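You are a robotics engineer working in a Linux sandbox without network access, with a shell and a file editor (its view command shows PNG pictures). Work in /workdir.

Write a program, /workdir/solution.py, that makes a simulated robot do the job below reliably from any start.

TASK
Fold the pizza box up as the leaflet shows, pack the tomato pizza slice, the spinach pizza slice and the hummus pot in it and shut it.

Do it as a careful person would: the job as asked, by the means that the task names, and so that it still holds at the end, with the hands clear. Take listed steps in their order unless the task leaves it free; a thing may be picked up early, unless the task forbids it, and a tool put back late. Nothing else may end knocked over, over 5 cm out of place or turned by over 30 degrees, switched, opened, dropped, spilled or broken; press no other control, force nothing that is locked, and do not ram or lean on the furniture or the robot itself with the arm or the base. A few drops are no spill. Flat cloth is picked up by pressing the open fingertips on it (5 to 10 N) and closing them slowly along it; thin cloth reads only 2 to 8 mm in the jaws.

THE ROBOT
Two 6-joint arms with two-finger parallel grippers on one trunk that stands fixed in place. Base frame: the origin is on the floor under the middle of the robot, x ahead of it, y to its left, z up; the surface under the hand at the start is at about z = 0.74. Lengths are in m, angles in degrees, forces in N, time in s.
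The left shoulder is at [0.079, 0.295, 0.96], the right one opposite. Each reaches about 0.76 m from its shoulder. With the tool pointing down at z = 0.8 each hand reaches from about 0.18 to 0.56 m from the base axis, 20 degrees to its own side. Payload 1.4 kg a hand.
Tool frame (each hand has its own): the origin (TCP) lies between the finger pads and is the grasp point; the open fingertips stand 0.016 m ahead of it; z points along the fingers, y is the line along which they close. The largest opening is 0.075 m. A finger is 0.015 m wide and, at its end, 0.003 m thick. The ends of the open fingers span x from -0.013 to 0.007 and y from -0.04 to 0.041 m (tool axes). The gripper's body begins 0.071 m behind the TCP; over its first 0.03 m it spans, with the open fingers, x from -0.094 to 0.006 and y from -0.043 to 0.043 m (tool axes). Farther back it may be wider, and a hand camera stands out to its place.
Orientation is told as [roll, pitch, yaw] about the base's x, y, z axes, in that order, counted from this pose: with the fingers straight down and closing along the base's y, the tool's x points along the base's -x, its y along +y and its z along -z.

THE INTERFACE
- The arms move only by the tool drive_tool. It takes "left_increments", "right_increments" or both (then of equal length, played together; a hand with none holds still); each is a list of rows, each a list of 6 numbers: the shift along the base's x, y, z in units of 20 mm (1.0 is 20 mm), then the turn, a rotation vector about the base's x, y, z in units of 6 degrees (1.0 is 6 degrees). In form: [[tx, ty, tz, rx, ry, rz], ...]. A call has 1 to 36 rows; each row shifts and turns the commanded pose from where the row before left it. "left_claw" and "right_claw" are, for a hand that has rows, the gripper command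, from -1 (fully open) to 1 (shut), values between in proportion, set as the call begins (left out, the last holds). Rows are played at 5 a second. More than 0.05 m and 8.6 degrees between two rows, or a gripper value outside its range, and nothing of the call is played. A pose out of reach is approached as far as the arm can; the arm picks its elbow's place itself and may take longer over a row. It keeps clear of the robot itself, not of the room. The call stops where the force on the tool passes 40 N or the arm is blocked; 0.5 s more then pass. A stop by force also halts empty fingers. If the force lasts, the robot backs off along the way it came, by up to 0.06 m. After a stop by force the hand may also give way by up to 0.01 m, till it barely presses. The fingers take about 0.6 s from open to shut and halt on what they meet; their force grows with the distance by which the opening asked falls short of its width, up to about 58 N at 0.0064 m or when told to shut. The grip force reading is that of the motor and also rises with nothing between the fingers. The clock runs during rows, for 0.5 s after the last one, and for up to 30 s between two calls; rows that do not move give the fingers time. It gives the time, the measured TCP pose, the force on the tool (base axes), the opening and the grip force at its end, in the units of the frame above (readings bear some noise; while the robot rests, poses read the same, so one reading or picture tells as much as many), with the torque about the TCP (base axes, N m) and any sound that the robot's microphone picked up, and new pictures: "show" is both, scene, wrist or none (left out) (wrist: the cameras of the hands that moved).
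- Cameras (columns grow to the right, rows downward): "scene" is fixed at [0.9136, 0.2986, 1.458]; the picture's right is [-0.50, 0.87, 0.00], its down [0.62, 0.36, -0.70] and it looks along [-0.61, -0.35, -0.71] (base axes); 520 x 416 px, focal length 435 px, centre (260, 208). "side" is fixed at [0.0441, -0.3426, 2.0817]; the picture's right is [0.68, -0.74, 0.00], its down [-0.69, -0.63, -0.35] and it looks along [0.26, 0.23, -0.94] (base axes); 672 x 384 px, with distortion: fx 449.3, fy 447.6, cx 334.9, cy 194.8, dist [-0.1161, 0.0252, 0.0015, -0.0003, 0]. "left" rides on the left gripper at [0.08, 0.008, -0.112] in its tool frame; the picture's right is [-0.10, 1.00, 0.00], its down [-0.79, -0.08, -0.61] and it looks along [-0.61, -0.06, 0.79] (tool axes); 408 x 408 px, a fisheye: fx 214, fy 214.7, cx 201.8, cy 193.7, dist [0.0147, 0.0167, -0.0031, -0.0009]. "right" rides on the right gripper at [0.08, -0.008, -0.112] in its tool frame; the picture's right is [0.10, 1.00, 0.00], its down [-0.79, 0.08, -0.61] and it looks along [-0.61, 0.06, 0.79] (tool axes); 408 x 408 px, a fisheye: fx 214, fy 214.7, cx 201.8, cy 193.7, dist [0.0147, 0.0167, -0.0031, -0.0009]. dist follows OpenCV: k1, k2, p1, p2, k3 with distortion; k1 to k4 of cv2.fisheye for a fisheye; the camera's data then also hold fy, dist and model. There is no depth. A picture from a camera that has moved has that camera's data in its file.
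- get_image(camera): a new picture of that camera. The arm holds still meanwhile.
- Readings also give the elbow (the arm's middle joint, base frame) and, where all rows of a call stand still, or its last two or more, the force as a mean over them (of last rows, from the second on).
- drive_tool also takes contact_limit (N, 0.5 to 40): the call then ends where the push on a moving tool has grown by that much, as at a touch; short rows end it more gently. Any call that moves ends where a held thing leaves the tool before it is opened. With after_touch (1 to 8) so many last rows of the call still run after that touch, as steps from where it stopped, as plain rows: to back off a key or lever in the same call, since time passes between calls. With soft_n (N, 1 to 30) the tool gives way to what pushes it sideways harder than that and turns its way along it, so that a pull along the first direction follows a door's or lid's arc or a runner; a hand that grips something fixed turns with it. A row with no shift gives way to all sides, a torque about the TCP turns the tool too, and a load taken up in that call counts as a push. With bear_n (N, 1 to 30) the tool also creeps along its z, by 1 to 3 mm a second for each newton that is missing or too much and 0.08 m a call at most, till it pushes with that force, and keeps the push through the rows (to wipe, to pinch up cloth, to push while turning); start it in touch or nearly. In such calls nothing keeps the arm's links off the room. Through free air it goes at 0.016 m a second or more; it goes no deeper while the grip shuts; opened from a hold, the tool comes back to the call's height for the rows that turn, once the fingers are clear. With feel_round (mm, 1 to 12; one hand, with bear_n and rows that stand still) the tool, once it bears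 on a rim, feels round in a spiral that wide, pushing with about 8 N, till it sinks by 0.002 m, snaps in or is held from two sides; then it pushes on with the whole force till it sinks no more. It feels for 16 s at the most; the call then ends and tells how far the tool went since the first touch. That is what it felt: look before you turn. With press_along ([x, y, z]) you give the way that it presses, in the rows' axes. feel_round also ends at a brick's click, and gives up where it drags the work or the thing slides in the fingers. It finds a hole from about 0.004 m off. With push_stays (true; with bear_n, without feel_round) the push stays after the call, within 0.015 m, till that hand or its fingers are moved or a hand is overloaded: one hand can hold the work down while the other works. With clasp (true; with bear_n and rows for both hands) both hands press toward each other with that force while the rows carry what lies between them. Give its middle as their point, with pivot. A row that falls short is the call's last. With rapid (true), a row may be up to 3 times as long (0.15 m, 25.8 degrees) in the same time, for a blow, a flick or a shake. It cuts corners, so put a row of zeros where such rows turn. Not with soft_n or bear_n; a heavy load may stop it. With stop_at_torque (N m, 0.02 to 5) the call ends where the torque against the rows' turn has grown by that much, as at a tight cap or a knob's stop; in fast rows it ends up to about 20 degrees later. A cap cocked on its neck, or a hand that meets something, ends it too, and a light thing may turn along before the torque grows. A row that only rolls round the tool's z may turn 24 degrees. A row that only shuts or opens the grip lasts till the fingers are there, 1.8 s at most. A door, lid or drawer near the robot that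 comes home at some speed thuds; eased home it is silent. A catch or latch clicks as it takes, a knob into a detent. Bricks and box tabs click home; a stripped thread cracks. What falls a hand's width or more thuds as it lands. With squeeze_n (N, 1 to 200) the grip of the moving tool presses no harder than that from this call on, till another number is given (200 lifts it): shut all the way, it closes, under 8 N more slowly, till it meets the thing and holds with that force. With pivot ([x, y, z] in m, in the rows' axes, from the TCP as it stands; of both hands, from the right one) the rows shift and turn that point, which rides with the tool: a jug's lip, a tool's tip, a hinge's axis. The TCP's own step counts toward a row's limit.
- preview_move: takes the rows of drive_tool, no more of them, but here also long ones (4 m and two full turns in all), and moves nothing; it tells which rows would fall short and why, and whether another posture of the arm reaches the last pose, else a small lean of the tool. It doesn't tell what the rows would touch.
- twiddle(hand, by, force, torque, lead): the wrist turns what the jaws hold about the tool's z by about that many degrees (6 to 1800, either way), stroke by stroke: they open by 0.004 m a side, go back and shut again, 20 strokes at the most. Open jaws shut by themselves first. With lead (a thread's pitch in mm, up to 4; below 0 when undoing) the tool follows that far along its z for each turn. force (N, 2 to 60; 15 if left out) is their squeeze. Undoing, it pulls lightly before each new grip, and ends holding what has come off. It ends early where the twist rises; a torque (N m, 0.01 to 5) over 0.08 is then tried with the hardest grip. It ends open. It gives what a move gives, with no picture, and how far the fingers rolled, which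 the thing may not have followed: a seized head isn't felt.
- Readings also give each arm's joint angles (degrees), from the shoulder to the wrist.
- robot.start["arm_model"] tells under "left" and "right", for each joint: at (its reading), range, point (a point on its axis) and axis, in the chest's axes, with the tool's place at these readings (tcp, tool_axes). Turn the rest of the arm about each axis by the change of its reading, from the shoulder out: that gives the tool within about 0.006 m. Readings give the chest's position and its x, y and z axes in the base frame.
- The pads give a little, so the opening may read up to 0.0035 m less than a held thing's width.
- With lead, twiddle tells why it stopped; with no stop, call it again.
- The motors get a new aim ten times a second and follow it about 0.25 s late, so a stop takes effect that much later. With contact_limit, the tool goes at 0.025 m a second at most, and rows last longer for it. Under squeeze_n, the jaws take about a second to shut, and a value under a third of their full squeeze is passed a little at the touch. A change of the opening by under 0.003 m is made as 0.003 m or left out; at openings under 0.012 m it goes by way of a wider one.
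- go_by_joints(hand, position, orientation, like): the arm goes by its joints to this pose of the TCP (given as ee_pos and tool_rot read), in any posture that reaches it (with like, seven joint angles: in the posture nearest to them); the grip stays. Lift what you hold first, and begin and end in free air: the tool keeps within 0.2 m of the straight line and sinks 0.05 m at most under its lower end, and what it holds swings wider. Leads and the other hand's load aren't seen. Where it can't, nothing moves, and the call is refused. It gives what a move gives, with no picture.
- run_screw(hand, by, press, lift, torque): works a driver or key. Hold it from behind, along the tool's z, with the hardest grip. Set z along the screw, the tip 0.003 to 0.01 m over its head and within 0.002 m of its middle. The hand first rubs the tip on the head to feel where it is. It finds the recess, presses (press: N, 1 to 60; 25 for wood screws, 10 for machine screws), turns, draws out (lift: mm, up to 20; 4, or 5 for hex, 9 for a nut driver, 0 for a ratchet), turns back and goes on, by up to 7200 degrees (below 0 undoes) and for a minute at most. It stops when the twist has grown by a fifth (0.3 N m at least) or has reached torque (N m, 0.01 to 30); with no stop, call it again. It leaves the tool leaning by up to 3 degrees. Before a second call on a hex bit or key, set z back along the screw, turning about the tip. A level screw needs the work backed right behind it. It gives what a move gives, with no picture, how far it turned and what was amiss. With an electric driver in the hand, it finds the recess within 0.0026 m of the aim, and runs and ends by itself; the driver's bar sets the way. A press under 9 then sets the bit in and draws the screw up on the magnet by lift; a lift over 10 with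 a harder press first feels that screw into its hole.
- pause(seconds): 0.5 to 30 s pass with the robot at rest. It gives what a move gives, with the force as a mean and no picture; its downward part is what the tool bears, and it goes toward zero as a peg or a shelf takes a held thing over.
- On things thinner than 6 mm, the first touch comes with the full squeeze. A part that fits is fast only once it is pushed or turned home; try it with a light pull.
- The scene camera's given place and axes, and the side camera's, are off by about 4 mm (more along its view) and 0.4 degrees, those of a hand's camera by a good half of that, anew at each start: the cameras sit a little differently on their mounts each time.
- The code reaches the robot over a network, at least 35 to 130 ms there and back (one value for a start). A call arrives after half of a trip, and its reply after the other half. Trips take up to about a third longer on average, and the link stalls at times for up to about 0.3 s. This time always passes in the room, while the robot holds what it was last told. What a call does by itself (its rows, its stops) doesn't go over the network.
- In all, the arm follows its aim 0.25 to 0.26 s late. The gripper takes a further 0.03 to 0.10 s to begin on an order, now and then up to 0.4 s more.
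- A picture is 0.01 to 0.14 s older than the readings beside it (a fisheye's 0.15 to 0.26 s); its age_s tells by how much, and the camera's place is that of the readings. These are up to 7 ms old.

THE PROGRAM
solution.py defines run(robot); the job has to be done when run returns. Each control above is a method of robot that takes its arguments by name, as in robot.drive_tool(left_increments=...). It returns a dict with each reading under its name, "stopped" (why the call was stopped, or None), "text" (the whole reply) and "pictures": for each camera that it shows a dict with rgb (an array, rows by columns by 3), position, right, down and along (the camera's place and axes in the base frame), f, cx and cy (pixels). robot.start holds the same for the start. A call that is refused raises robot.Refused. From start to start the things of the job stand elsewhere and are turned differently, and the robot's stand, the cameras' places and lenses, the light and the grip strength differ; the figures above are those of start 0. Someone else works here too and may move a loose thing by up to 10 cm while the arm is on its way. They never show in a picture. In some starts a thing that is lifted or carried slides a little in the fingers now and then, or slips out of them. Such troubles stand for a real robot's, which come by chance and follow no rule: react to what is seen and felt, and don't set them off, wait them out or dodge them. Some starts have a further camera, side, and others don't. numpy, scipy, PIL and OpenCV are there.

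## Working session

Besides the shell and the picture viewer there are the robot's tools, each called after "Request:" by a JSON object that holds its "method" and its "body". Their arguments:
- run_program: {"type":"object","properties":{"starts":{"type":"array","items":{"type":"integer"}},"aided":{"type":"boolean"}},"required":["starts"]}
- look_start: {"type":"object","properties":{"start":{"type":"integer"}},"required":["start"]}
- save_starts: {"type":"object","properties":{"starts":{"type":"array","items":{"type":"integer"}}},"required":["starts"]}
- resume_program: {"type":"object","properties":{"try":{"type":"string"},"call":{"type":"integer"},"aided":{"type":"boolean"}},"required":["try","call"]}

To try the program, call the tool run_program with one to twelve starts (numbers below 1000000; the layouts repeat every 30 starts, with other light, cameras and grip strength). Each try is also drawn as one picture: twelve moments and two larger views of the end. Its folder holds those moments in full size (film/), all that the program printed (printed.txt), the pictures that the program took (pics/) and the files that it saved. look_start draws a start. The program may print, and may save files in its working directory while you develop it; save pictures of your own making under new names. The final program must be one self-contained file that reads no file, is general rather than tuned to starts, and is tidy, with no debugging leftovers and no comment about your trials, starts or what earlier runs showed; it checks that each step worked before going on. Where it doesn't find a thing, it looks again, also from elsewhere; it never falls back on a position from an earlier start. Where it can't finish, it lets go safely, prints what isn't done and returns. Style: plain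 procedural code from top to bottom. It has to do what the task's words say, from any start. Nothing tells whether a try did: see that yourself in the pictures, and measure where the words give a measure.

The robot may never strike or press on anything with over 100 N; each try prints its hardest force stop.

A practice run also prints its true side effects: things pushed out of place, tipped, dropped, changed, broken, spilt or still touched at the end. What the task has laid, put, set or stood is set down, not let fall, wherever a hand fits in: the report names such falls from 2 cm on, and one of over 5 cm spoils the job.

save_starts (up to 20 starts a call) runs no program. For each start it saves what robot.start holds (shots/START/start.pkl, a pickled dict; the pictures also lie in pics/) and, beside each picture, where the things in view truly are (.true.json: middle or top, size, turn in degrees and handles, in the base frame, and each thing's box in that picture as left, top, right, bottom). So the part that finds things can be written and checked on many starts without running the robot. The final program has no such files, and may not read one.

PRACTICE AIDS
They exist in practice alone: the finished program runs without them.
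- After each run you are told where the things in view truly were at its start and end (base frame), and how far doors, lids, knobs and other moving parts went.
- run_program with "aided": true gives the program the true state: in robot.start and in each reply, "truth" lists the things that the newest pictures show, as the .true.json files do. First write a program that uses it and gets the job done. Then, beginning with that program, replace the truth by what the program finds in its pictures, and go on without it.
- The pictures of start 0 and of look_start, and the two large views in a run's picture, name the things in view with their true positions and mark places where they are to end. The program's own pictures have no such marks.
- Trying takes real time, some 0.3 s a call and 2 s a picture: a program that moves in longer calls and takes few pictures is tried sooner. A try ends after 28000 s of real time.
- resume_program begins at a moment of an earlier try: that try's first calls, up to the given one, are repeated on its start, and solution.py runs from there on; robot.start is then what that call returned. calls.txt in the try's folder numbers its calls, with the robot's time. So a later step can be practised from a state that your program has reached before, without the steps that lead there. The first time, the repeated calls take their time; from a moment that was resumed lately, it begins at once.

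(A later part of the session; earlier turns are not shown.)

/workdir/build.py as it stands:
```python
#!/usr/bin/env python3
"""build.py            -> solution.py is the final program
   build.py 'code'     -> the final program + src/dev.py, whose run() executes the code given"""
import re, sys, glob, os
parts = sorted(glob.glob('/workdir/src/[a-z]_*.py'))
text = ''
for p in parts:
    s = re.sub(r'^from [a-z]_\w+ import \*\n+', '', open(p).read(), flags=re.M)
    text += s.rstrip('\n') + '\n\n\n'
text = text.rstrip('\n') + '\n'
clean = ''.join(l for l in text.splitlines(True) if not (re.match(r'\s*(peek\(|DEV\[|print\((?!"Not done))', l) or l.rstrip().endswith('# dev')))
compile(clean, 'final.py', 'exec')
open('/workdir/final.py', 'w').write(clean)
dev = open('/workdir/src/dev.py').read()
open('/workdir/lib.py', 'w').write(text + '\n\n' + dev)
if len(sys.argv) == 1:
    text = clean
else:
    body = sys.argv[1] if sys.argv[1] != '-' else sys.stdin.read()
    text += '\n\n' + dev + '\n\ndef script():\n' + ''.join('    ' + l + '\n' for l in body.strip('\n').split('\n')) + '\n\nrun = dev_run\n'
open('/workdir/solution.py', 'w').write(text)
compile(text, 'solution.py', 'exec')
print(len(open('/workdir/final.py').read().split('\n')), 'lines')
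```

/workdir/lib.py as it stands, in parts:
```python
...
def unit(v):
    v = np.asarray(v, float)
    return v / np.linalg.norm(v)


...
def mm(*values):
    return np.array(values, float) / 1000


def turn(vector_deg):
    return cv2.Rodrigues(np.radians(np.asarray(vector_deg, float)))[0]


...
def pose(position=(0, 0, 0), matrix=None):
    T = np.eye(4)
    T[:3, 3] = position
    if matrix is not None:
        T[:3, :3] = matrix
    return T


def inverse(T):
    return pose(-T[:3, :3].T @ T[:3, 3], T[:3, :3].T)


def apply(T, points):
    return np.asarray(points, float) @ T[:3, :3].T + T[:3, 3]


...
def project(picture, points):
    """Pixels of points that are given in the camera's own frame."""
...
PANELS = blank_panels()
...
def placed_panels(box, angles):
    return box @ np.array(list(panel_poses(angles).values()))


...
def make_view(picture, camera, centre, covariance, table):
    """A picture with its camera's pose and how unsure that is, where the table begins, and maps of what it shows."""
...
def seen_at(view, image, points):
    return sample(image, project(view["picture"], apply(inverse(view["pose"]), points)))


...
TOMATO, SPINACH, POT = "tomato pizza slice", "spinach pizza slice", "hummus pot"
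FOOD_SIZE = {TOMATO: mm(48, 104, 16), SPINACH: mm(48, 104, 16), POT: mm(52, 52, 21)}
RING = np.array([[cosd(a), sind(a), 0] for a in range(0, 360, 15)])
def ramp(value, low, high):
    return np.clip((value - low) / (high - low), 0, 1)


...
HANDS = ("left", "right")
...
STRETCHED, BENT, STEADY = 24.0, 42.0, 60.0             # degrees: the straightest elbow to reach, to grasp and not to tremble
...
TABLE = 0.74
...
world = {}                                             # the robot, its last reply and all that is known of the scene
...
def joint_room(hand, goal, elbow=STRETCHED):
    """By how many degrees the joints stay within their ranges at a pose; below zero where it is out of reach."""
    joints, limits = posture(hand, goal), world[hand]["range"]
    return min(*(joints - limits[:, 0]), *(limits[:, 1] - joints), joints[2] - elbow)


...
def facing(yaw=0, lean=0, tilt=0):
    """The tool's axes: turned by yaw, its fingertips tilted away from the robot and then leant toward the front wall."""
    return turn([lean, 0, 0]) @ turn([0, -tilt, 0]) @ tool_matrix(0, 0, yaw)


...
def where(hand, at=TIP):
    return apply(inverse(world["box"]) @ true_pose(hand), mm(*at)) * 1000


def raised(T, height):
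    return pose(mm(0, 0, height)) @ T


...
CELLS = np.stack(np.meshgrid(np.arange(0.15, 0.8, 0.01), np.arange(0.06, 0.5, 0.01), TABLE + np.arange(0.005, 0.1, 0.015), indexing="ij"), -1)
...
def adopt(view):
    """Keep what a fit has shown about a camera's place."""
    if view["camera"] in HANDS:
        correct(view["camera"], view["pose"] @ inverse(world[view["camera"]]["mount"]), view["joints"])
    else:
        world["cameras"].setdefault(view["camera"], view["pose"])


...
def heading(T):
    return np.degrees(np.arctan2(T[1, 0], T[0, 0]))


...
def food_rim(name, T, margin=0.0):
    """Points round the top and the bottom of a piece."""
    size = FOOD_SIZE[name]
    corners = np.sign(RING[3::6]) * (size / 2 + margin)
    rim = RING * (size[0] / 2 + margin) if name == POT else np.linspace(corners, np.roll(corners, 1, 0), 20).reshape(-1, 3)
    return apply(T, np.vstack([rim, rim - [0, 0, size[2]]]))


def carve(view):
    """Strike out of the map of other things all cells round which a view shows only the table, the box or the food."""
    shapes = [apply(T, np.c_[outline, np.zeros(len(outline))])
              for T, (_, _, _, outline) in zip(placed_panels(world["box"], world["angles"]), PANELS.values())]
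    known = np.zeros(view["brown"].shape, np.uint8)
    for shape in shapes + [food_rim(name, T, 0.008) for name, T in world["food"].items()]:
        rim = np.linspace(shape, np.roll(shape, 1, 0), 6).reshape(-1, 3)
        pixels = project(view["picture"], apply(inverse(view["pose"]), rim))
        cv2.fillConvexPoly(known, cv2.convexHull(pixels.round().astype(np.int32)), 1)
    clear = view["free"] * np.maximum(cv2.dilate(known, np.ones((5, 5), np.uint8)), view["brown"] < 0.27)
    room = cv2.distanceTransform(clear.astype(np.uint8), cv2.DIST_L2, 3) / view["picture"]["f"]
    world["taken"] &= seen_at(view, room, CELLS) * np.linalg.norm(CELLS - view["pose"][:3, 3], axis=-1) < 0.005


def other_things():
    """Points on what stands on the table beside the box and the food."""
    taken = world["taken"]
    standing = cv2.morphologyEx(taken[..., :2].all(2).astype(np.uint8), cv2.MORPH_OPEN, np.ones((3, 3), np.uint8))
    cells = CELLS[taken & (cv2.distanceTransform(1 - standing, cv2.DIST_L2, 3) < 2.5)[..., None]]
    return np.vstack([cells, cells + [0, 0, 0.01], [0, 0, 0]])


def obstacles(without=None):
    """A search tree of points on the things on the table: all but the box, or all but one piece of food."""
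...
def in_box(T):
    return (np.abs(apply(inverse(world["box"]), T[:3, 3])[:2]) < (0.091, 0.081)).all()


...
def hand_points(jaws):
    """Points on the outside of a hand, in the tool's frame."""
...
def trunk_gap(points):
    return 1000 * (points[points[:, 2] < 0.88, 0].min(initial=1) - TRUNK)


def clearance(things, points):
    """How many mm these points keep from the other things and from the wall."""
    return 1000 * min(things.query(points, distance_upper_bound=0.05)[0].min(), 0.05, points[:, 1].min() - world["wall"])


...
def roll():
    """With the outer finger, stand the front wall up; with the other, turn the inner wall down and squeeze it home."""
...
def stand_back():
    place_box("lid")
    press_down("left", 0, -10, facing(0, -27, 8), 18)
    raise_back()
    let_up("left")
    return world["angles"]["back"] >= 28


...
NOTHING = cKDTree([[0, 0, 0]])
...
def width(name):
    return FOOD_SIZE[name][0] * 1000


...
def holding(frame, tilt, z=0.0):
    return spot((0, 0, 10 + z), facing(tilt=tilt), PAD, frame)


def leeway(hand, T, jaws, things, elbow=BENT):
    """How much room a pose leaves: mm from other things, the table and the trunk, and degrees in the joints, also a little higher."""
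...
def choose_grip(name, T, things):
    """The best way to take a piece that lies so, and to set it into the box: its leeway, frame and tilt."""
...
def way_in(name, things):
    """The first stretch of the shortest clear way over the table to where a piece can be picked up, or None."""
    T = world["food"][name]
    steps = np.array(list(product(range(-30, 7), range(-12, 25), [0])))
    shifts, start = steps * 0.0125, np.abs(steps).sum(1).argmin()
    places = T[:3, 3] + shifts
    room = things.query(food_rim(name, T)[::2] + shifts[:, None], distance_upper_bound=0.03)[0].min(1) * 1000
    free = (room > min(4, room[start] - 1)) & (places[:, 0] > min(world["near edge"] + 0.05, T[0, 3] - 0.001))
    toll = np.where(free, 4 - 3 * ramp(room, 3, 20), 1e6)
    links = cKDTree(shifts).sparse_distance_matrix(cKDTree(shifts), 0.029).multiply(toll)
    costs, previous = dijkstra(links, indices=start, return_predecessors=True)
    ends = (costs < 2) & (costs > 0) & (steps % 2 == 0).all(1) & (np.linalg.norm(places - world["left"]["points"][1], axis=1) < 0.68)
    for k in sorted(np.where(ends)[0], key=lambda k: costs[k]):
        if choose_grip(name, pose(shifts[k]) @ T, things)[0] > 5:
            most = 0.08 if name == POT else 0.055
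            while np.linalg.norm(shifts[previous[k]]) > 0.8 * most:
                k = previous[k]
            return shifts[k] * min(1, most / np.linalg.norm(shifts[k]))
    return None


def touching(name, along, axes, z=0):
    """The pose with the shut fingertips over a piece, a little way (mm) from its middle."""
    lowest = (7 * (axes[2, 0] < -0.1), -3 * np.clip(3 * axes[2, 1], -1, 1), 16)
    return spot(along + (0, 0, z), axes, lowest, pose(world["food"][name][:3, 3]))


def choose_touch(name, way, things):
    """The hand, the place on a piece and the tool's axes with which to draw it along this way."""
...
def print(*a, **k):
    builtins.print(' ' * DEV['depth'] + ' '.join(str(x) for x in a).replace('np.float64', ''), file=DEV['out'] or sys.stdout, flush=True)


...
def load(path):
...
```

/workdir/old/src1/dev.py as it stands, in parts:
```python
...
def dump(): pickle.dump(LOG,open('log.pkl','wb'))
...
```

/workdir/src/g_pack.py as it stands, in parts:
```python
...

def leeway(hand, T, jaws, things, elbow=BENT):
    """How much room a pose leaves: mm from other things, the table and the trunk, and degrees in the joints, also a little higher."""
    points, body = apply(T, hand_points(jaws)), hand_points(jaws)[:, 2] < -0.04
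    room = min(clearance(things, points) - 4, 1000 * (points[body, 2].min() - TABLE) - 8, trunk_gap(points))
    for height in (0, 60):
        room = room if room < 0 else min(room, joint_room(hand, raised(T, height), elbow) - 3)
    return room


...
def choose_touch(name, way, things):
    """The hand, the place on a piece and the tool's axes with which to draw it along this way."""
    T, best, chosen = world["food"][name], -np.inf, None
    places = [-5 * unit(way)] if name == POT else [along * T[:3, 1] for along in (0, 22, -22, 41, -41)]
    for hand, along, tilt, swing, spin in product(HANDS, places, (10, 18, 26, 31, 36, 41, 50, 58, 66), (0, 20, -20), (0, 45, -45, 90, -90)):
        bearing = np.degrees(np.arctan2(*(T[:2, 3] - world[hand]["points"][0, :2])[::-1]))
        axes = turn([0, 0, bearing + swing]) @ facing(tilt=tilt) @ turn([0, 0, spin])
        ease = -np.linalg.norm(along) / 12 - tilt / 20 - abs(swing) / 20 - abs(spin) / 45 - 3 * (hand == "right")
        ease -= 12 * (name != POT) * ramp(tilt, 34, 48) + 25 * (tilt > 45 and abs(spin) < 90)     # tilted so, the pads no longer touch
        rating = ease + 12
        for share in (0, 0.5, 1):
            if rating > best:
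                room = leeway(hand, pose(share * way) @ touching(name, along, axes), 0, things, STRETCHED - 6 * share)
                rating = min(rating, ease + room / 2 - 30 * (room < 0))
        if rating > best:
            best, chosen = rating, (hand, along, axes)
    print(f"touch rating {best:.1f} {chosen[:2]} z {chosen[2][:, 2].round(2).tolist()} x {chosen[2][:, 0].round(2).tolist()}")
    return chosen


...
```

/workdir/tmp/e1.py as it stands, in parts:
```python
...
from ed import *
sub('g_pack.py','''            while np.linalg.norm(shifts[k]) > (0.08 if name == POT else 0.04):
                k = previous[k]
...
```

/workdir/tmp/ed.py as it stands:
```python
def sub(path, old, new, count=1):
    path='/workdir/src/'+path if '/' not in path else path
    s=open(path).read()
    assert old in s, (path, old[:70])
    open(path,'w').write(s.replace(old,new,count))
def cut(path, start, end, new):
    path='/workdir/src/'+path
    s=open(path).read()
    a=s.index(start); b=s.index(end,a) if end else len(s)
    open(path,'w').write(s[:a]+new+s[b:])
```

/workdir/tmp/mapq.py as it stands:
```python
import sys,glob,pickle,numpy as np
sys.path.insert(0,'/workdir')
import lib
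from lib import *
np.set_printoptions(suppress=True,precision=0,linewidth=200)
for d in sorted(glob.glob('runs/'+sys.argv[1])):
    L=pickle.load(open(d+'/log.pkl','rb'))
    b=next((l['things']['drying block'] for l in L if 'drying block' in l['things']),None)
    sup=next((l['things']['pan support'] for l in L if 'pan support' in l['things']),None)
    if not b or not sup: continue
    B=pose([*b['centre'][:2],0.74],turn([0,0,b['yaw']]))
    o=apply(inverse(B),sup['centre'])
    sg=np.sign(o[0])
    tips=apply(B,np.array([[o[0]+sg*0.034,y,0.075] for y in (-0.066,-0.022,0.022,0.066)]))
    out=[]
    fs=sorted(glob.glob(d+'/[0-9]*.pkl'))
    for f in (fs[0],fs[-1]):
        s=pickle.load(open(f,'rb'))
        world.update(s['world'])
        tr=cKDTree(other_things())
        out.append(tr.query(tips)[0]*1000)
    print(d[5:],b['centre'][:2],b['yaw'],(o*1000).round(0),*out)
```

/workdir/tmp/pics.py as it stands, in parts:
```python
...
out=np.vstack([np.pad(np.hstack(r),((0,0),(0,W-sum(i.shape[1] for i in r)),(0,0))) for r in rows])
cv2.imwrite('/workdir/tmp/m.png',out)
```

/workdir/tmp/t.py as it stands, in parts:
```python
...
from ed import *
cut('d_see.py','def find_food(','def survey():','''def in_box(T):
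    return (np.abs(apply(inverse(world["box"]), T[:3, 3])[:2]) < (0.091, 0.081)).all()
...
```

```bash
cd /workdir && cat >> tmp/mapq.py <<'EOF'
EOF
python3 - <<'EOF'
import sys,glob,pickle,numpy as np
sys.path.insert(0,'/workdir')
from lib import *
xs=np.arange(0.15,0.8,0.01); ys=np.arange(0.06,0.5,0.01)
cols=[]
for d,which in (('121_start71',0),('121_start66',0),('121_start66',-1),('121_start67',-1)):
    f=sorted(glob.glob('runs/'+d+'/[0-9]*.pkl'))[which]
    s=pickle.load(open(f,'rb')); tk=s['world']['taken']
    h=np.where(tk.any(2),7-np.argmax(tk[...,::-1],2),0)
    standing = cv2.morphologyEx(tk[..., :2].all(2).astype(np.uint8), cv2.MORPH_OPEN, np.ones((3, 3), np.uint8))
    cols.append([d+'   '+' '*14]+['    '+''.join(str(int(round(y*100))%10) for y in ys[:24])]+[f'{xs[i]*100:3.0f} '+''.join('.' if v==0 else (str(v) if not st else 'abcdefg'[v-1]) for v,st in zip(h[i][:24],standing[i])) for i in range(21,56)])
for r in zip(*cols): print('  '.join(r))
EOF
```

```text
121_start71                   121_start66                   121_start66                   121_start67                 
    678901234567890123456789      678901234567890123456789      678901234567890123456789      678901234567890123456789
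 36 ...................57577   36 .......................5   36 .......................5   36 .................1221...
 37 ..................467577   37 ......................45   37 ......................45   37 ........................
 38 .................7777747   38 ......................dd   38 ......................dd   38 ......................7.
 39 ................7gggggdb   39 .....................2cd   39 .....................2cd   39 ................7.....7.
 40 ...............57ggggfeb   40 .....................1cb   40 .....................1cb   40 ..................7..76.
 41 ...............66fffgfeb   41 ..................77.7bb   41 ..................77.7bb   41 ..................7...6.
 42 ...............55gggggeg   42 .................6677..1   42 .................6677..1   42 .................65.666.
 43 ...............47ggggeed   43 ..................7777.7   43 ..................7777.7   43 ...........47.....54566.
 44 ...............67gggggcc   44 ..................7777.7   44 ..................7777.7   44 .........7777.....22.655
 45 ...............66ffffgec   45 ...............57.7776.4   45 ...............57.7776.4   45 ........6gggg1....21..44
 46 ...............56gggffgg   46 ..............457.777644   46 ..............457.777644   46 .......66ffff1....21.453
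 47 ...............57ggggegg   47 ............7777757776db   47 ............7777757776db   47 ........5eggg1....23.443
 48 ................7ggggggg   48 ............7777747667db   48 ............7777747667db   48 ......44dcggg1.....23333
 49 ...............56fgggggg   49 ...........6ggggffb667cb   49 ...........6ggggffb667cb   49 ........ffggg...7..22333
 50 ...............66fgggggg   50 ..........66gggggfb.5734   50 ..........66gggggfb.5734   50 .......6ffggf...76.12222
 51 ...............55eegfegg   51 ..........57ggggged.51cc   51 ..........57ggggged.51cc   51 ......55egggf...76..1622
 52 ................4dffgfff   52 ..........77ggggged771bc   52 ..........47ggggfed771bc   52 ........1fggf...77..6651
 53 ................3cdeeeec   53 ..........77gggggeg777bb   53 ..........47gggffeg777bb   53 .......1cddfe...76..666.
 54 ................3cccceeb   54 ..........67gfggffg7771g   54 ..........66gfgfffg7771g   54 ........ffffe...6...5666
 55 .................bbbbccc   55 ..........67gggggfg777.6   55 ..........66gggggfg777.6   55 ......55efffe......34666
 56 .................bbbbbbb   56 ..........77gggggec776.6   56 ............eggggec77..6   56 .......2ffffe1.....33366
 57 ...................1111.   57 ..........77gggggec76..5   57 ............efgggec74..5   57 ........ddfee1....222526
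 58 ....................111.   58 ..........66fgfggec74..4   58 ..........44fffgfeb74..4   58 ........bffed.....221144
 59 ........................   59 ..........66ffffgfc75..6   59 ...........5ffffffc75..6   59 ........6fffe.....2241..
 60 ........................   60 ..........56gffffec...34   60 ............efffeec...34   60 .......55eeed.....23..33
 61 ........................   61 ...........5ggffeec...45   61 ............ceffeeb...42   61 ........2eeeb.....233333
 62 ........................   62 ..........46fgffeec...de   62 ............cdffeeb...dd   62 ..................223332
 63 ........................   63 ...........6fffffeb...cd   63 ...........3cdeffeb...cd   63 ..................122332
 64 ........................   64 ...........6ffffffc..2cd   64 ............bbdeeec..2cd   64 ..................112222
 65 ........................   65 ............beeeeeb..2cc   65 ............bbbdeeb..2cc   65 ...................11222
 66 ........................   66 .............beeeb1..2cc   66 .............22252...2cc   66 ...................11111
 67 ........................   67 ..............1141....bc   67 ......................bc   67 ......................11
 68 ........................   68 ................11....bb   68 ......................bb   68 .......................1
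 69 ........................   69 .......................b   69 .......................b   69 ........................
 70 ........................   70 .......................1   70 .......................1   70 ........................
```

```bash
cd /workdir && cat > tmp/mapx.py <<'EOF'
import sys,glob,pickle,numpy as np
sys.path.insert(0,'/workdir')
import lib
from lib import *
np.set_printoptions(suppress=True,precision=0,linewidth=200)
def fat(v):
    return dict(v, **make_view(v['picture'], v['pose'], v['centre'], v['covariance'], v.get('table', world.get('near edge', 0))))
def rooms(view):
    shapes = [apply(T, np.c_[outline, np.zeros(len(outline))])
              for T, (_, _, _, outline) in zip(placed_panels(world["box"], world["angles"]), PANELS.values())]
    known = np.zeros(view["brown"].shape, np.uint8)
    for shape in shapes + [food_rim(name, T, 0.008) for name, T in world["food"].items()]:
        rim = np.linspace(shape, np.roll(shape, 1, 0), 6).reshape(-1, 3)
        pixels = project(view["picture"], apply(inverse(view["pose"]), rim))
        cv2.fillConvexPoly(known, cv2.convexHull(pixels.round().astype(np.int32)), 1)
    clear = view["free"] * np.maximum(cv2.dilate(known, np.ones((5, 5), np.uint8)), view["brown"] < 0.27)
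    room = cv2.distanceTransform(clear.astype(np.uint8), cv2.DIST_L2, 3) / view["picture"]["f"]
    return (seen_at(view, room, CELLS) * np.linalg.norm(CELLS - view["pose"][:3, 3], axis=-1)).astype(np.float32)
data={}
for d in sorted(glob.glob('runs/'+sys.argv[1])):
    L=pickle.load(open(d+'/log.pkl','rb')); F=pickle.load(open(d+'/food.pkl','rb'))
    b=next((l['things']['drying block'] for l in L if 'drying block' in l['things']),None)
    sup=next((l['things']['pan support'] for l in L if 'pan support' in l['things']),None)
    if not b or not sup: continue
    B=pose([*b['centre'][:2],0.74],turn([0,0,b['yaw']]))
    tips=apply(B,np.array([[0.048,y,0.075] for y in (-0.066,-0.022,0.022,0.066)]))
    s=pickle.load(open(d+'/01_survey.pkl','rb')); world.update(s['world'])
    first=[rooms(fat(v)) for v in F[0]['views'] if v['camera']=='left']
    later=[]
    fs=sorted(glob.glob(d+'/*stand_back.pkl'))
    if fs:
        world.update(pickle.load(open(fs[-1],'rb'))['world'])
        for f in F[3:]:
            if len(f['views'])==1 and f['score']>0.55 and not in_box(f['T']) and abs(f['T'][1,3])<0.5:
                world['box']=f['box']; world['food'][f['name']]=f['T']
                later.append(rooms(fat(f['views'][0])))
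    data[d[5:]]=dict(tips=tips,first=first,later=later,world=s['world'],B=B)
    print(d,len(first),len(later),flush=True)
pickle.dump(data,open('tmp/mapx.pkl','wb'))
EOF
time python3 tmp/mapx.py '12[01]_start*' | tr '\n' ';'
```

```text
runs/120_start30 4 21;runs/120_start31 4 14;runs/120_start32 4 10;runs/120_start48 4 37;runs/120_start52 4 19;runs/120_start54 4 39;runs/120_start55 4 12;runs/120_start56 4 12;runs/120_start57 4 11;runs/120_start58 4 21;runs/120_start59 4 20;runs/120_start63 4 15;runs/121_start46 4 21;runs/121_start49 4 19;runs/121_start50 4 9;runs/121_start65 4 13;runs/121_start66 4 15;runs/121_start67 4 45;runs/121_start71 4 12;runs/121_start72 4 34;runs/121_start73 4 0;runs/121_start78 4 18;runs/121_start83 4 28;runs/121_start89 4 26;
real	0m8.295s
user	0m7.445s
sys	0m0.977s
```

```bash
cd /workdir && cat > tmp/mapy.py <<'EOF'
import sys,glob,pickle,numpy as np
sys.path.insert(0,'/workdir')
from lib import *
np.set_printoptions(suppress=True,precision=0,linewidth=200)
D=pickle.load(open('tmp/mapx.pkl','rb'))
def outside(d,pts):
    # how far (mm) the map reaches on the box side of the rack's overhang, and past its ends
    p=apply(inverse(d['B']),pts)*1000
    near=p[(np.abs(p[:,1])<130)&(p[:,0]>-20)&(p[:,0]<110)]
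    return near[:,0].max()-48, np.abs(near[:,1]).max()-88, near[:,2].max()-80
for m1,m2,R in ((0.005,0.005,2.5),(0.008,0.008,2.5),(0.008,0.012,2.5),(0.008,0.016,2.5),(0.010,0.016,2.5),(0.008,1,2.5),(0.005,1,2.5),(0.012,0.02,2.5)):
    a=[];b=[];n=[];o=[]
    for k,d in D.items():
        world.update(d['world'])
        tk=CELLS[...,0]>world['near edge']+0.015
        for r in d['first']: tk=tk&(r<m1)
        world['taken']=tk; p=other_things(); a.append(cKDTree(p).query(d['tips'])[0].max()*1000); n0=len(p)
        for r in d['later'][:14]: tk=tk&(r<m2)
        world['taken']=tk; p=other_things(); b.append(cKDTree(p).query(d['tips'])[0].max()*1000); n.append((n0,len(p))); o.append(outside(d,p))
    print(m1,m2,'survey',np.percentile(a,[50,80,100]),'later',np.percentile(b,[50,80,100]),'cells',np.mean(n,0),'beyond',np.percentile(o,[10,50,90],axis=0).T.round(0).tolist())
EOF
python3 tmp/mapy.py
```

```text
0.005 0.005 survey [ 6. 10. 11.] later [10. 18. 64.] cells [3961. 3325.] beyond [[-10.0, 0.0, 0.0], [17.0, 17.0, 27.0], [25.0, 25.0, 25.0]]
0.008 0.008 survey [ 3.  5. 10.] later [ 6. 11. 37.] cells [5626. 4957.] beyond [[0.0, 0.0, 10.0], [17.0, 27.0, 27.0], [25.0, 25.0, 25.0]]
0.008 0.012 survey [ 3.  5. 10.] later [ 6. 10. 12.] cells [5626. 5240.] beyond [[0.0, 0.0, 10.0], [17.0, 27.0, 34.0], [25.0, 25.0, 25.0]]
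0.008 0.016 survey [ 3.  5. 10.] later [ 5. 10. 12.] cells [5626. 5392.] beyond [[0.0, 0.0, 10.0], [17.0, 27.0, 34.0], [25.0, 25.0, 25.0]]
0.01 0.016 survey [ 3.  3. 10.] later [ 3.  8. 12.] cells [6727. 6411.] beyond [[0.0, 5.0, 10.0], [27.0, 27.0, 37.0], [25.0, 25.0, 25.0]]
0.008 1 survey [ 3.  5. 10.] later [ 3.  5. 10.] cells [5626. 5626.] beyond [[0.0, 0.0, 10.0], [27.0, 27.0, 37.0], [25.0, 25.0, 25.0]]
0.005 1 survey [ 6. 10. 11.] later [ 6. 10. 11.] cells [3961. 3961.] beyond [[0.0, 0.0, 0.0], [17.0, 27.0, 27.0], [25.0, 25.0, 25.0]]
0.012 0.02 survey [ 3.  3. 10.] later [ 3.  5. 12.] cells [7741. 7474.] beyond [[0.0, 10.0, 10.0], [27.0, 37.0, 37.0], [25.0, 25.0, 25.0]]
```

```bash
cd /workdir && python3 - <<'EOF'
import sys
sys.path.insert(0,'/workdir/tmp')
from ed import *
sub('d_see.py','''def carve(view):
    """Strike out of the map of other things all cells round which a view shows only the table, the box or the food."""''','''def carve(view, margin=0.012):
    """Strike out of the map of other things all cells round which, by a margin, a view shows only the table, the box or the food."""''')
sub('d_see.py','axis=-1) < 0.005','axis=-1) < margin')
sub('d_see.py','''        if view["camera"] in HANDS:
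            carve(view)
    return views''','''        if view["camera"] == "left":
            carve(view, 0.007)''')
sub('g_pack.py','''    room = things.query(food_rim(name, T)[::2] + shifts[:, None], distance_upper_bound=0.03)[0].min(1) * 1000
''','''    fingers = T[:3, 3] + RING[::2] * 0.025 + mm(-30, 0, 50)
    room, finger_room = (things.query(points + shifts[:, None], distance_upper_bound=0.03)[0].min(1) * 1000
                         for points in (food_rim(name, T)[::2], fingers))
''')
sub('g_pack.py','4 - 3 * ramp(room, 3, 20), 1e6)','7 - 3 * ramp(room, 3, 20) - 3 * ramp(finger_room, 5, 25), 1e6)')
sub('g_pack.py','(costs < 2)','(costs < 3)')
EOF
grep -n "survey()" src/*.py tmp/all.txt; cat tmp/all.txt; grep -n "^RING" src/*.py; ./build.py - < tmp/all.txt
cat > tmp/plan.py <<'EOF'
import sys,glob,pickle,numpy as np,time
sys.path.insert(0,'/workdir')
import lib
from lib import *
np.set_printoptions(suppress=True,precision=0,linewidth=200)
D=pickle.load(open('tmp/mapx.pkl','rb'))
lib.print=lambda *a,**k: rec.append(a[0])
import builtins
for k,d in D.items():
    fs=sorted(glob.glob(f'runs/{k}/*stand_back.pkl'))
    if not fs or (len(sys.argv)>2 and k not in sys.argv[2:]): continue
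    world.update(pickle.load(open(fs[-1],'rb'))['world'])
    if sys.argv[1]=='new':
        tk=CELLS[...,0]>world['near edge']+0.015
        for r in d['first']: tk=tk&(r<0.007)
        world['taken']=tk
    true=cKDTree(np.vstack([apply(d['B'],np.array([[x,y,z] for x in np.arange(-0.02,0.049,0.004) for y in (-0.066,-0.022,0.022,0.066) for z in ((0.075,0.068) if x>0 else np.arange(0.02,0.08,0.005))]))]))
    line=[]
    while world['food']:
        name=min(world['food'],key=hindrance)
        s=name[0]+':'
        for i in range(8):
            rec=[]
            things=obstacles(name)
            r,frame,tilt=choose_grip(name,world['food'][name],things)
            if r>0:
                s+=f" G{r:.0f}/{true.query(apply(holding(frame,tilt),hand_points(width(name)+18)))[0].min()*1000:.0f}"; break
            way=way_in(name,things)
            if way is None: s+=' NOWAY'; break
            hand,along,axes=choose_touch(name,way,things)
            c=min(true.query(apply(pose(f*way)@touching(name,along,axes),hand_points(0)))[0].min() for f in (0,.25,.5,.75,1))*1000
            s+=f" {(way[:2]*1000).round().astype(int).tolist()}r{rec[0].split()[2]}"+(f"/c{c:.0f}" if c<25 else '')
            world['food'][name]=pose(way)@world['food'][name]
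        line.append(s); world['food'].pop(name)
    builtins.print(k[4:],' | '.join(line),flush=True)
EOF
time python3 tmp/plan.py new
```

```text
src/d_see.py:277:def survey():
src/i_main.py:57:        survey()
tmp/all.txt:2:    survey()
try:
    survey()
    until_done(raise_near_side, SIDES[:1], "near side")
    until_done(raise_far_side, SIDES[1:], "far side")
    until_done(fold_ears, EARS, "ears")
    until_done(fold_front, ("front", "top", "inner"), "front")
    until_done(raise_lid_parts, (*WINGS, "flap"), "lid parts")
    until_done(stand_back, ("back", "lid", "flap"), "back")
    until_done(pack_next, (), "pack", 12)
    print(food_truth())
    until_done(shut_lid, ("back", "lid", "flap"), "lid")
    print("ALL DONE", food_truth())
except NotDone as e:
    print("NOT DONE", e)
clear_hands()
src/b_track.py:292:RING = np.array([[cosd(a), sind(a), 0] for a in range(0, 360, 15)])
2408 lines
start30 t: G13/40 | s: G33/67 | h: G11/30
start31 s: G23/49 | h: G19/23 | t: [-50, 0]r10.7 G7/14
start32 t: G21/54 | s: G1/14 | h: [-80, 0]r4.8 [-25, 0]r8.8 G7/82
start48 t: G19/57 | h: [-25, 0]r8.8 G9/28 | s: [-50, 0]r-6.7/c17 [-50, -12]r-0.2/c20 G2/13
start52 t: G13/31 | s: G0/3 | h: [-50, 0]r7.8 G8/59
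start54 t: G36/67 | s: [0, -25]r2.9 G7/23 | h: [-75, -12]r-33.2/c6 [-75, -25]r-3.4 G6/24
start55 t: G19/71 | s: [50, 0]r6.2 G15/31 | h: [-25, 25]r6.3/c22 G6/22
start56 t: G21/51 | s: G22/83 | h: G10/19
start57 t: G3/28 | h: G12/15 | s: G12/95
start58 t: G19/26 | s: [-49, -25]r10.7 G10/23 | h: [-75, 0]r0.4 [-25, 0]r9.5 G9/41
start59 h: G41/58 | t: [-25, -25]r7.0 G5/45 | s: [-50, 0]r10.7 G9/26
start63 t: G8/28 | s: G14/27 | h: G8/21
start46 t: G19/49 | s: G20/25 | h: G5/45
start49 t: G24/76 | s: G3/14 | h: [-50, 0]r9.4 G12/37
start50 t: G18/63 | s: G18/69 | h: G2/7
start65 t: G17/55 | s: G20/25 | h: G17/25
start66 t: G13/39 | s: G5/47 | h: [-75, -25]r-32.4/c4 [-50, -25]r1.8 G13/22
start67 t: G6/42 | h: [-50, -25]r3.5 G12/29 | s: NOWAY
start71 t: G0/4 | s: G7/78 | h: G20/25
start72 t: G40/55 | s: G19/40 | h: G4/26
start78 t: G19/49 | h: [-25, 0]r8.5 G9/26 | s: [-50, 0]r-6.4/c14 [-50, -12]r-0.8/c18 [-25, -25]r5.7 G15/18
start83 t: G14/57 | s: [-54, 11]r9.7 G0/28 | h: [-38, -62]r-4.1/c15 [-62, -38]r-3.5/c21 G1/8
start89 h: G15/61 | t: [-25, -25]r7.2 G8/48 | s: [-50, 0]r10.7 G11/25
real	4m5.613s
user	4m4.032s
sys	0m0.108s
```

```bash
cd /workdir && grep -n "finger_room\|costs < 3" src/g_pack.py && grep -n "margin" src/d_see.py && tail -5 src/d_see.py && python3 - <<'EOF'
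import sys,glob,pickle,numpy as np
sys.path.insert(0,'/workdir')
import lib
from lib import *
np.set_printoptions(suppress=True,precision=0,linewidth=200)
D=pickle.load(open('tmp/mapx.pkl','rb'))
for k in ('120_start54','121_start66','121_start67'):
    d=D[k]
    world.update(pickle.load(open(sorted(glob.glob(f'runs/{k}/*stand_back.pkl'))[-1],'rb'))['world'])
    tk=CELLS[...,0]>world['near edge']+0.015
    for r in d['first']: tk=tk&(r<0.007)
    world['taken']=tk
    print(k,{n[0]:((T[:2,3]*1000).round(0).tolist(),round(heading(T))) for n,T in world['food'].items()},'box',world['box'][:2,3]*1000)
    p=other_things()
    for x in np.arange(0.42,0.79,0.01):
        row=''
        for y in np.arange(0.0,0.36,0.01):
            m=(np.abs(p[:,0]-x)<0.004)&(np.abs(p[:,1]-y)<0.004)
            c='.' if not m.any() else str(min(9,int((p[m,2].max()-0.74)*100)))
            for n,T in world['food'].items():
                q=apply(inverse(T),np.array([x,y,0.75])); s=FOOD_SIZE[n]
                if abs(q[0])<s[0]/2 and abs(q[1])<s[1]/2: c=n[0]
            row+=c
        if k!='121_start66': print(f'{x*100:.0f} '+row)
EOF
```

```text
105:    room, finger_room = (things.query(points + shifts[:, None], distance_upper_bound=0.03)[0].min(1) * 1000
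108:    toll = np.where(free, 7 - 3 * ramp(room, 3, 20) - 3 * ramp(finger_room, 5, 25), 1e6)
111:    ends = (costs < 3) & (costs > 0) & (steps % 2 == 0).all(1) & (np.linalg.norm(places - world["left"]["points"][1], axis=1) < 0.68)
217:def food_rim(name, T, margin=0.0):
220:    corners = np.sign(RING[3::6]) * (size / 2 + margin)
221:    rim = RING * (size[0] / 2 + margin) if name == POT else np.linspace(corners, np.roll(corners, 1, 0), 20).reshape(-1, 3)
225:def carve(view, margin=0.012):
226:    """Strike out of the map of other things all cells round which, by a margin, a view shows only the table, the box or the food."""
236:    world["taken"] &= seen_at(view, room, CELLS) * np.linalg.norm(CELLS - view["pose"][:3, 3], axis=-1) < margin
250:    points += [food_rim(name, T, margin) for name, T in world["food"].items() if name != without for margin in (0, -0.012)]
    world["far limit"] = box_points(world["box"])[:, 0].max() + 0.03
    world["taken"] = CELLS[..., 0] > world["near edge"] + 0.015
    for view in views:
        if view["camera"] == "left":
            carve(view, 0.007)
120_start54 {'t': ([385.0, 168.0], -1), 's': ([600.0, 103.0], -101), 'h': ([750.0, 117.0], 0)} box [376. -56.]
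42 ................................9.99
43 ................................9999
44 ..................................99
45 ............................79998.99
46 ............................89999799
47 ..........................8.79999899
48 ..................999989998968998899
49 .................9999989988968999799
50 .................9999994888978888998
51 ................89999994777967988999
52 ...............899999986.77966667999
53 ...............999999987.99946877999
54 ...............699999996999949944999
55 .........sss...899999996999939994499
56 .........sssss.499999984999199993999
57 .........sssss.799999986999.89999999
58 .........sssss.79999998639..89999999
59 .........ssss..699999986.8..79999999
60 ........sssss..69999998638.788999999
61 ........sssss..499999884.7.786778899
62 ........sssss...89999886.6.677774878
63 ........sssss...89999976...677776676
64 ........ssss....88888886...677766666
65 .........sss....88888884..4667666644
66 ................77778874..4466666644
67 .................7777773...466666444
68 .................7777731...444444444
69 ..................66661....344444443
70 ..................66661....334444433
71 ............................33333333
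72 ............................11333333
73 ..........hhhhh..............1111111
74 ..........hhhhh...............1.1111
75 ..........hhhhh.....................
76 ..........hhhhh.....................
77 ..........hhhhh.....................
78 ....................................
79 ....................................
121_start66 {'t': ([409.0, 106.0], 150), 's': ([576.0, 52.0], -98), 'h': ([716.0, 126.0], 0)} box [387. -46.]
121_start67 {'t': ([364.0, 145.0], -29), 's': ([686.0, 50.0], 27), 'h': ([596.0, 55.0], 0)} box [380. -41.]
42 ...............6789..69998999869999.
43 ..............999994.79877998849999.
44 .............9999994.69864899779998.
45 ............89999994.43891889979987.
46 ...........888989993..3997788999871.
47 ...........888999993..1996667799991.
48 ...........779999991..1146687999999.
49 ...........489999991..9.94444999899.
50 ...........889999991..9994994999889.
51 ...........8889999919.999999933888..
52 ...........779999991...9.99999998...
53 ..........6689999991....78999999....
54 ..........4899999993....679999998...
55 ...........899999983..8.7699999988..
56 ...........999999981.7.468499889887.
57 ...hhhhhh.6999999881.6.673778889887.
58 ...hhhhhh.689999987....677776877876.
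59 ...hhhhhh.488888888...3667766646676.
60 ...hhhhhh.488888888...3466666644444.
61 ...hhhhhh.377777774...3466666444343.
62 ...hhhhhh.477777773...344666444433..
63 ..........366666661...334444444333..
64 ..........346666611....33444443333..
65 .......sss1444444......13344433331..
66 .....sssss333333.........333333311..
67 ...ssssssss33333........111333311...
68 ..sssssssss1111............11111....
69 ssssssssss.1111.............11......
70 ssssssss............................
71 .sssss..............................
72 .sss................................
73 ....................................
74 ....................................
75 ....................................
76 ....................................
77 ....................................
78 ....................................
79 ....................................
```

```bash
cd /workdir && cat > tmp/cand.py <<'EOF'
import sys,glob,pickle,numpy as np
sys.path.insert(0,'/workdir')
import lib
from lib import *
np.set_printoptions(suppress=True,precision=0,linewidth=200)
D=pickle.load(open('tmp/mapx.pkl','rb'))
for k,way in (('120_start54',(-75,-12)),('121_start66',(-75,-25))):
    d=D[k]
    world.update(pickle.load(open(sorted(glob.glob(f'runs/{k}/*stand_back.pkl'))[-1],'rb'))['world'])
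    tk=CELLS[...,0]>world['near edge']+0.015
    for r in d['first']: tk=tk&(r<0.007)
    world['taken']=tk
    world['food']={POT:world['food'][POT]}; name=POT; T=world['food'][POT]
    true=cKDTree(np.vstack([apply(d['B'],np.array([[x,y,z] for x in np.arange(-0.02,0.049,0.004) for y in (-0.066,-0.022,0.022,0.066) for z in ((0.075,0.068) if x>0 else np.arange(0.02,0.08,0.005))]))]))
    things=obstacles(POT); way=mm(*way,0); hand='left'; out=[]
    for tilt,swing,spin in product((26,31,36,41,50,58,66),(0,20,-20),(0,45,-45,90,-90)):
        bearing = np.degrees(np.arctan2(*(T[:2, 3] - world[hand]["points"][0, :2])[::-1]))
        axes = turn([0, 0, bearing + swing]) @ facing(tilt=tilt) @ turn([0, 0, spin])
        Ts=[pose(s*way)@touching(name,-5*unit(way),axes) for s in (0,.5,1)]
        j=[leeway(hand,X,0,NOTHING,STRETCHED-6*s) for X,s in zip(Ts,(0,.5,1))]
        if min(j)>0:
            out.append((tilt,swing,spin,np.round(j).tolist(),[round(clearance(things,apply(X,hand_points(0)))) for X in Ts],[round(1000*true.query(apply(X,hand_points(0)))[0].min()) for X in Ts]))
    print(k); [print(' ',*o) for o in sorted(out,key=lambda o:-min(o[-1]))[:9]]
EOF
python3 tmp/cand.py
```

```text
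120_start54
  58 -20 90 [14.0, 15.0, 16.0] [2, 3, 2] [19, 15, 11]
  66 20 90 [7.0, 9.0, 9.0] [2, 3, 2] [9, 12, 16]
  50 0 90 [8.0, 30.0, 31.0] [7, 2, 3] [8, 7, 8]
  66 -20 90 [9.0, 9.0, 9.0] [2, 2, 3] [14, 9, 6]
  50 -20 90 [12.0, 13.0, 14.0] [3, 3, 0] [5, 8, 6]
  58 20 -90 [13.0, 12.0, 10.0] [2, 3, 2] [6, 13, 5]
  50 20 -90 [11.0, 10.0, 8.0] [2, 3, 2] [6, 4, 5]
  58 20 -45 [11.0, 11.0, 11.0] [2, 3, 2] [9, 16, 4]
  66 20 -90 [9.0, 9.0, 9.0] [1, 2, 2] [6, 13, 4]
121_start66
  50 20 90 [14.0, 31.0, 31.0] [5, 3, 3] [19, 18, 12]
  50 20 -45 [23.0, 30.0, 30.0] [5, 3, 1] [20, 8, 14]
  58 20 45 [11.0, 11.0, 11.0] [3, 3, 7] [12, 8, 12]
  58 20 -45 [11.0, 11.0, 11.0] [4, 2, 2] [14, 8, 14]
  41 20 -90 [11.0, 9.0, 7.0] [3, 2, 2] [8, 8, 7]
  50 0 90 [27.0, 29.0, 31.0] [3, 3, 3] [7, 11, 16]
  58 20 90 [21.0, 21.0, 21.0] [4, 2, 4] [11, 8, 7]
  36 -20 90 [1.0, 10.0, 12.0] [3, 3, 4] [14, 6, 12]
  66 20 90 [9.0, 9.0, 9.0] [2, 2, 2] [6, 12, 8]
```

```bash
cd /workdir && sed -i 's/\[round(clearance(things,apply(X,hand_points(0)))) for X in Ts\]/[round(np.maximum(0,12-1000*things.query(apply(X,hand_points(0)))[0]).sum()) for X in Ts]/; s/key=lambda o:-min(o\[-1\]))\[:9\]/key=lambda o:max(o[-2]))[:12]/' tmp/cand.py && python3 tmp/cand.py
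```

```text
120_start54
  50 0 90 [8.0, 30.0, 31.0] [15, 19, 36] [8, 7, 8]
  58 0 90 [21.0, 21.0, 21.0] [37, 61, 51] [9, 4, 3]
  66 20 90 [7.0, 9.0, 9.0] [69, 61, 64] [9, 12, 16]
  50 -20 90 [12.0, 13.0, 14.0] [48, 56, 74] [5, 8, 6]
  58 20 -45 [11.0, 11.0, 11.0] [16, 43, 81] [9, 16, 4]
  58 -20 90 [14.0, 15.0, 16.0] [65, 84, 91] [19, 15, 11]
  66 0 90 [9.0, 9.0, 9.0] [65, 80, 91] [3, 5, 2]
  58 0 -45 [11.0, 11.0, 11.0] [35, 68, 105] [15, 9, 2]
  58 0 45 [11.0, 11.0, 11.0] [95, 95, 107] [1, 2, 5]
  50 20 -90 [11.0, 10.0, 8.0] [85, 86, 120] [6, 4, 5]
  58 -20 45 [11.0, 11.0, 11.0] [40, 71, 122] [8, 7, 1]
  66 -20 90 [9.0, 9.0, 9.0] [72, 105, 129] [14, 9, 6]
121_start66
  41 0 90 [15.0, 29.0, 32.0] [37, 11, 16] [5, 14, 24]
  50 20 90 [14.0, 31.0, 31.0] [25, 38, 40] [19, 18, 12]
  50 0 90 [27.0, 29.0, 31.0] [41, 23, 35] [7, 11, 16]
  58 20 45 [11.0, 11.0, 11.0] [42, 34, 11] [12, 8, 12]
  50 20 -45 [23.0, 30.0, 30.0] [10, 42, 55] [20, 8, 14]
  36 -20 90 [1.0, 10.0, 12.0] [56, 57, 40] [14, 6, 12]
  58 20 90 [21.0, 21.0, 21.0] [42, 57, 43] [11, 8, 7]
  58 0 90 [21.0, 21.0, 21.0] [66, 55, 64] [6, 3, 8]
  50 -20 45 [23.0, 30.0, 30.0] [67, 66, 68] [4, 4, 3]
  66 20 90 [9.0, 9.0, 9.0] [72, 70, 57] [6, 12, 8]
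  50 0 45 [20.0, 30.0, 30.0] [67, 76, 70] [5, 2, 1]
  41 -20 90 [9.0, 11.0, 13.0] [87, 63, 48] [5, 8, 9]
```

```bash
cd /workdir && python3 - <<'EOF'
import sys
sys.path.insert(0,'/workdir/tmp')
from ed import *
sub('g_pack.py','''def leeway(hand, T, jaws, things, elbow=BENT):
    """How much room a pose leaves: mm from other things, the table and the trunk, and degrees in the joints, also a little higher."""
    points, body = apply(T, hand_points(jaws)), hand_points(jaws)[:, 2] < -0.04
    room = min(clearance(things, points) - 4, 1000 * (points[body, 2].min() - TABLE) - 8, trunk_gap(points))
    for height in (0, 60):
        room = room if room < 0 else min(room, joint_room(hand, raised(T, height), elbow) - 3)
    return room
''','''def leeway(hand, T, jaws, things, elbow=BENT, least=0):
    """How much room a pose leaves: mm from other things, the table and the trunk, and degrees in the joints, also a little higher.
    The more of the hand is crowded, the further it is below zero; below the least that is of use, the joints are left out."""
    points, body = apply(T, hand_points(jaws)), hand_points(jaws)[:, 2] < -0.04
    room = clearance(things, points) - 4
    if room < 0:
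        room -= np.maximum(0, 12 - 1000 * things.query(points, distance_upper_bound=0.012)[0]).sum() / 4
    room = min(room, 1000 * (points[body, 2].min() - TABLE) - 8, trunk_gap(points))
    for height in (0, 60):
        room = room if room < least else min(room, joint_room(hand, raised(T, height), elbow) - 3)
    return room
''')
sub('g_pack.py','''0, things, STRETCHED - 6 * share)''','''0, things, STRETCHED - 6 * share, 2 * (best + 30 - ease) * (best < ease - 30))''')
EOF
./build.py - < tmp/all.txt; time python3 tmp/plan.py new 120_start54 121_start66 121_start83 120_start48
```

```text
2412 lines
start48 t: G19/57 | h: [-25, 0]r8.8 G9/28 | s: [-50, 0]r-6.7/c17 [-50, -12]r-0.2/c20 G2/13
start54 t: G36/67 | s: [0, -25]r2.9 G7/23 | h: [-75, -12]r-40.2/c7 [-75, -25]r-3.4 G6/24
start66 t: G13/39 | s: G5/47 | h: [-75, -25]r-39.6/c5 [-50, -25]r1.8 G13/22
start83 t: G14/57 | s: [-54, 11]r9.7 G0/28 | h: [-38, -62]r-4.1/c15 [-62, -38]r-3.5/c21 G1/8
real	1m44.260s
user	1m43.307s
sys	0m0.104s
```

```bash
cd /workdir && python3 - <<'EOF'
import sys
sys.path.insert(0,'/workdir/tmp')
from ed import *
sub('g_pack.py',''', elbow=BENT, least=0):
    """How much room a pose leaves: mm from other things, the table and the trunk, and degrees in the joints, also a little higher.
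    The more of the hand is crowded, the further it is below zero; below the least that is of use, the joints are left out."""''',''', elbow=BENT):
    """How much room a pose leaves: mm from other things, the table and the trunk, and degrees in the joints, also a little higher.
    The more of the hand is crowded, the further it is below zero."""''')
sub('g_pack.py','room if room < least else','room if room < -30 else')
sub('g_pack.py',''', 2 * (best + 30 - ease) * (best < ease - 30))''',')')
EOF
./build.py - < tmp/all.txt; time python3 tmp/plan.py new 120_start54 121_start66 121_start83 120_start48
```

```text
2412 lines
start48 t: G19/57 | h: [-25, 0]r8.8 G9/28 | s: [-50, 0]r-6.7/c17 [-50, -12]r-0.2/c20 G2/13
start54 t: G36/67 | s: [0, -25]r2.9 G7/23 | h: [-75, -12]r-40.2/c7 [-75, -25]r-3.4 G6/24
start66 t: G13/39 | s: G5/47 | h: [-75, -25]r-39.6/c5 [-50, -25]r1.8 G13/22
start83 t: G14/57 | s: [-54, 11]r9.7 G0/28 | h: [-38, -62]r-4.1/c15 [-62, -38]r-3.5/c21 G1/8
real	2m14.643s
user	2m12.874s
sys	0m0.147s
```

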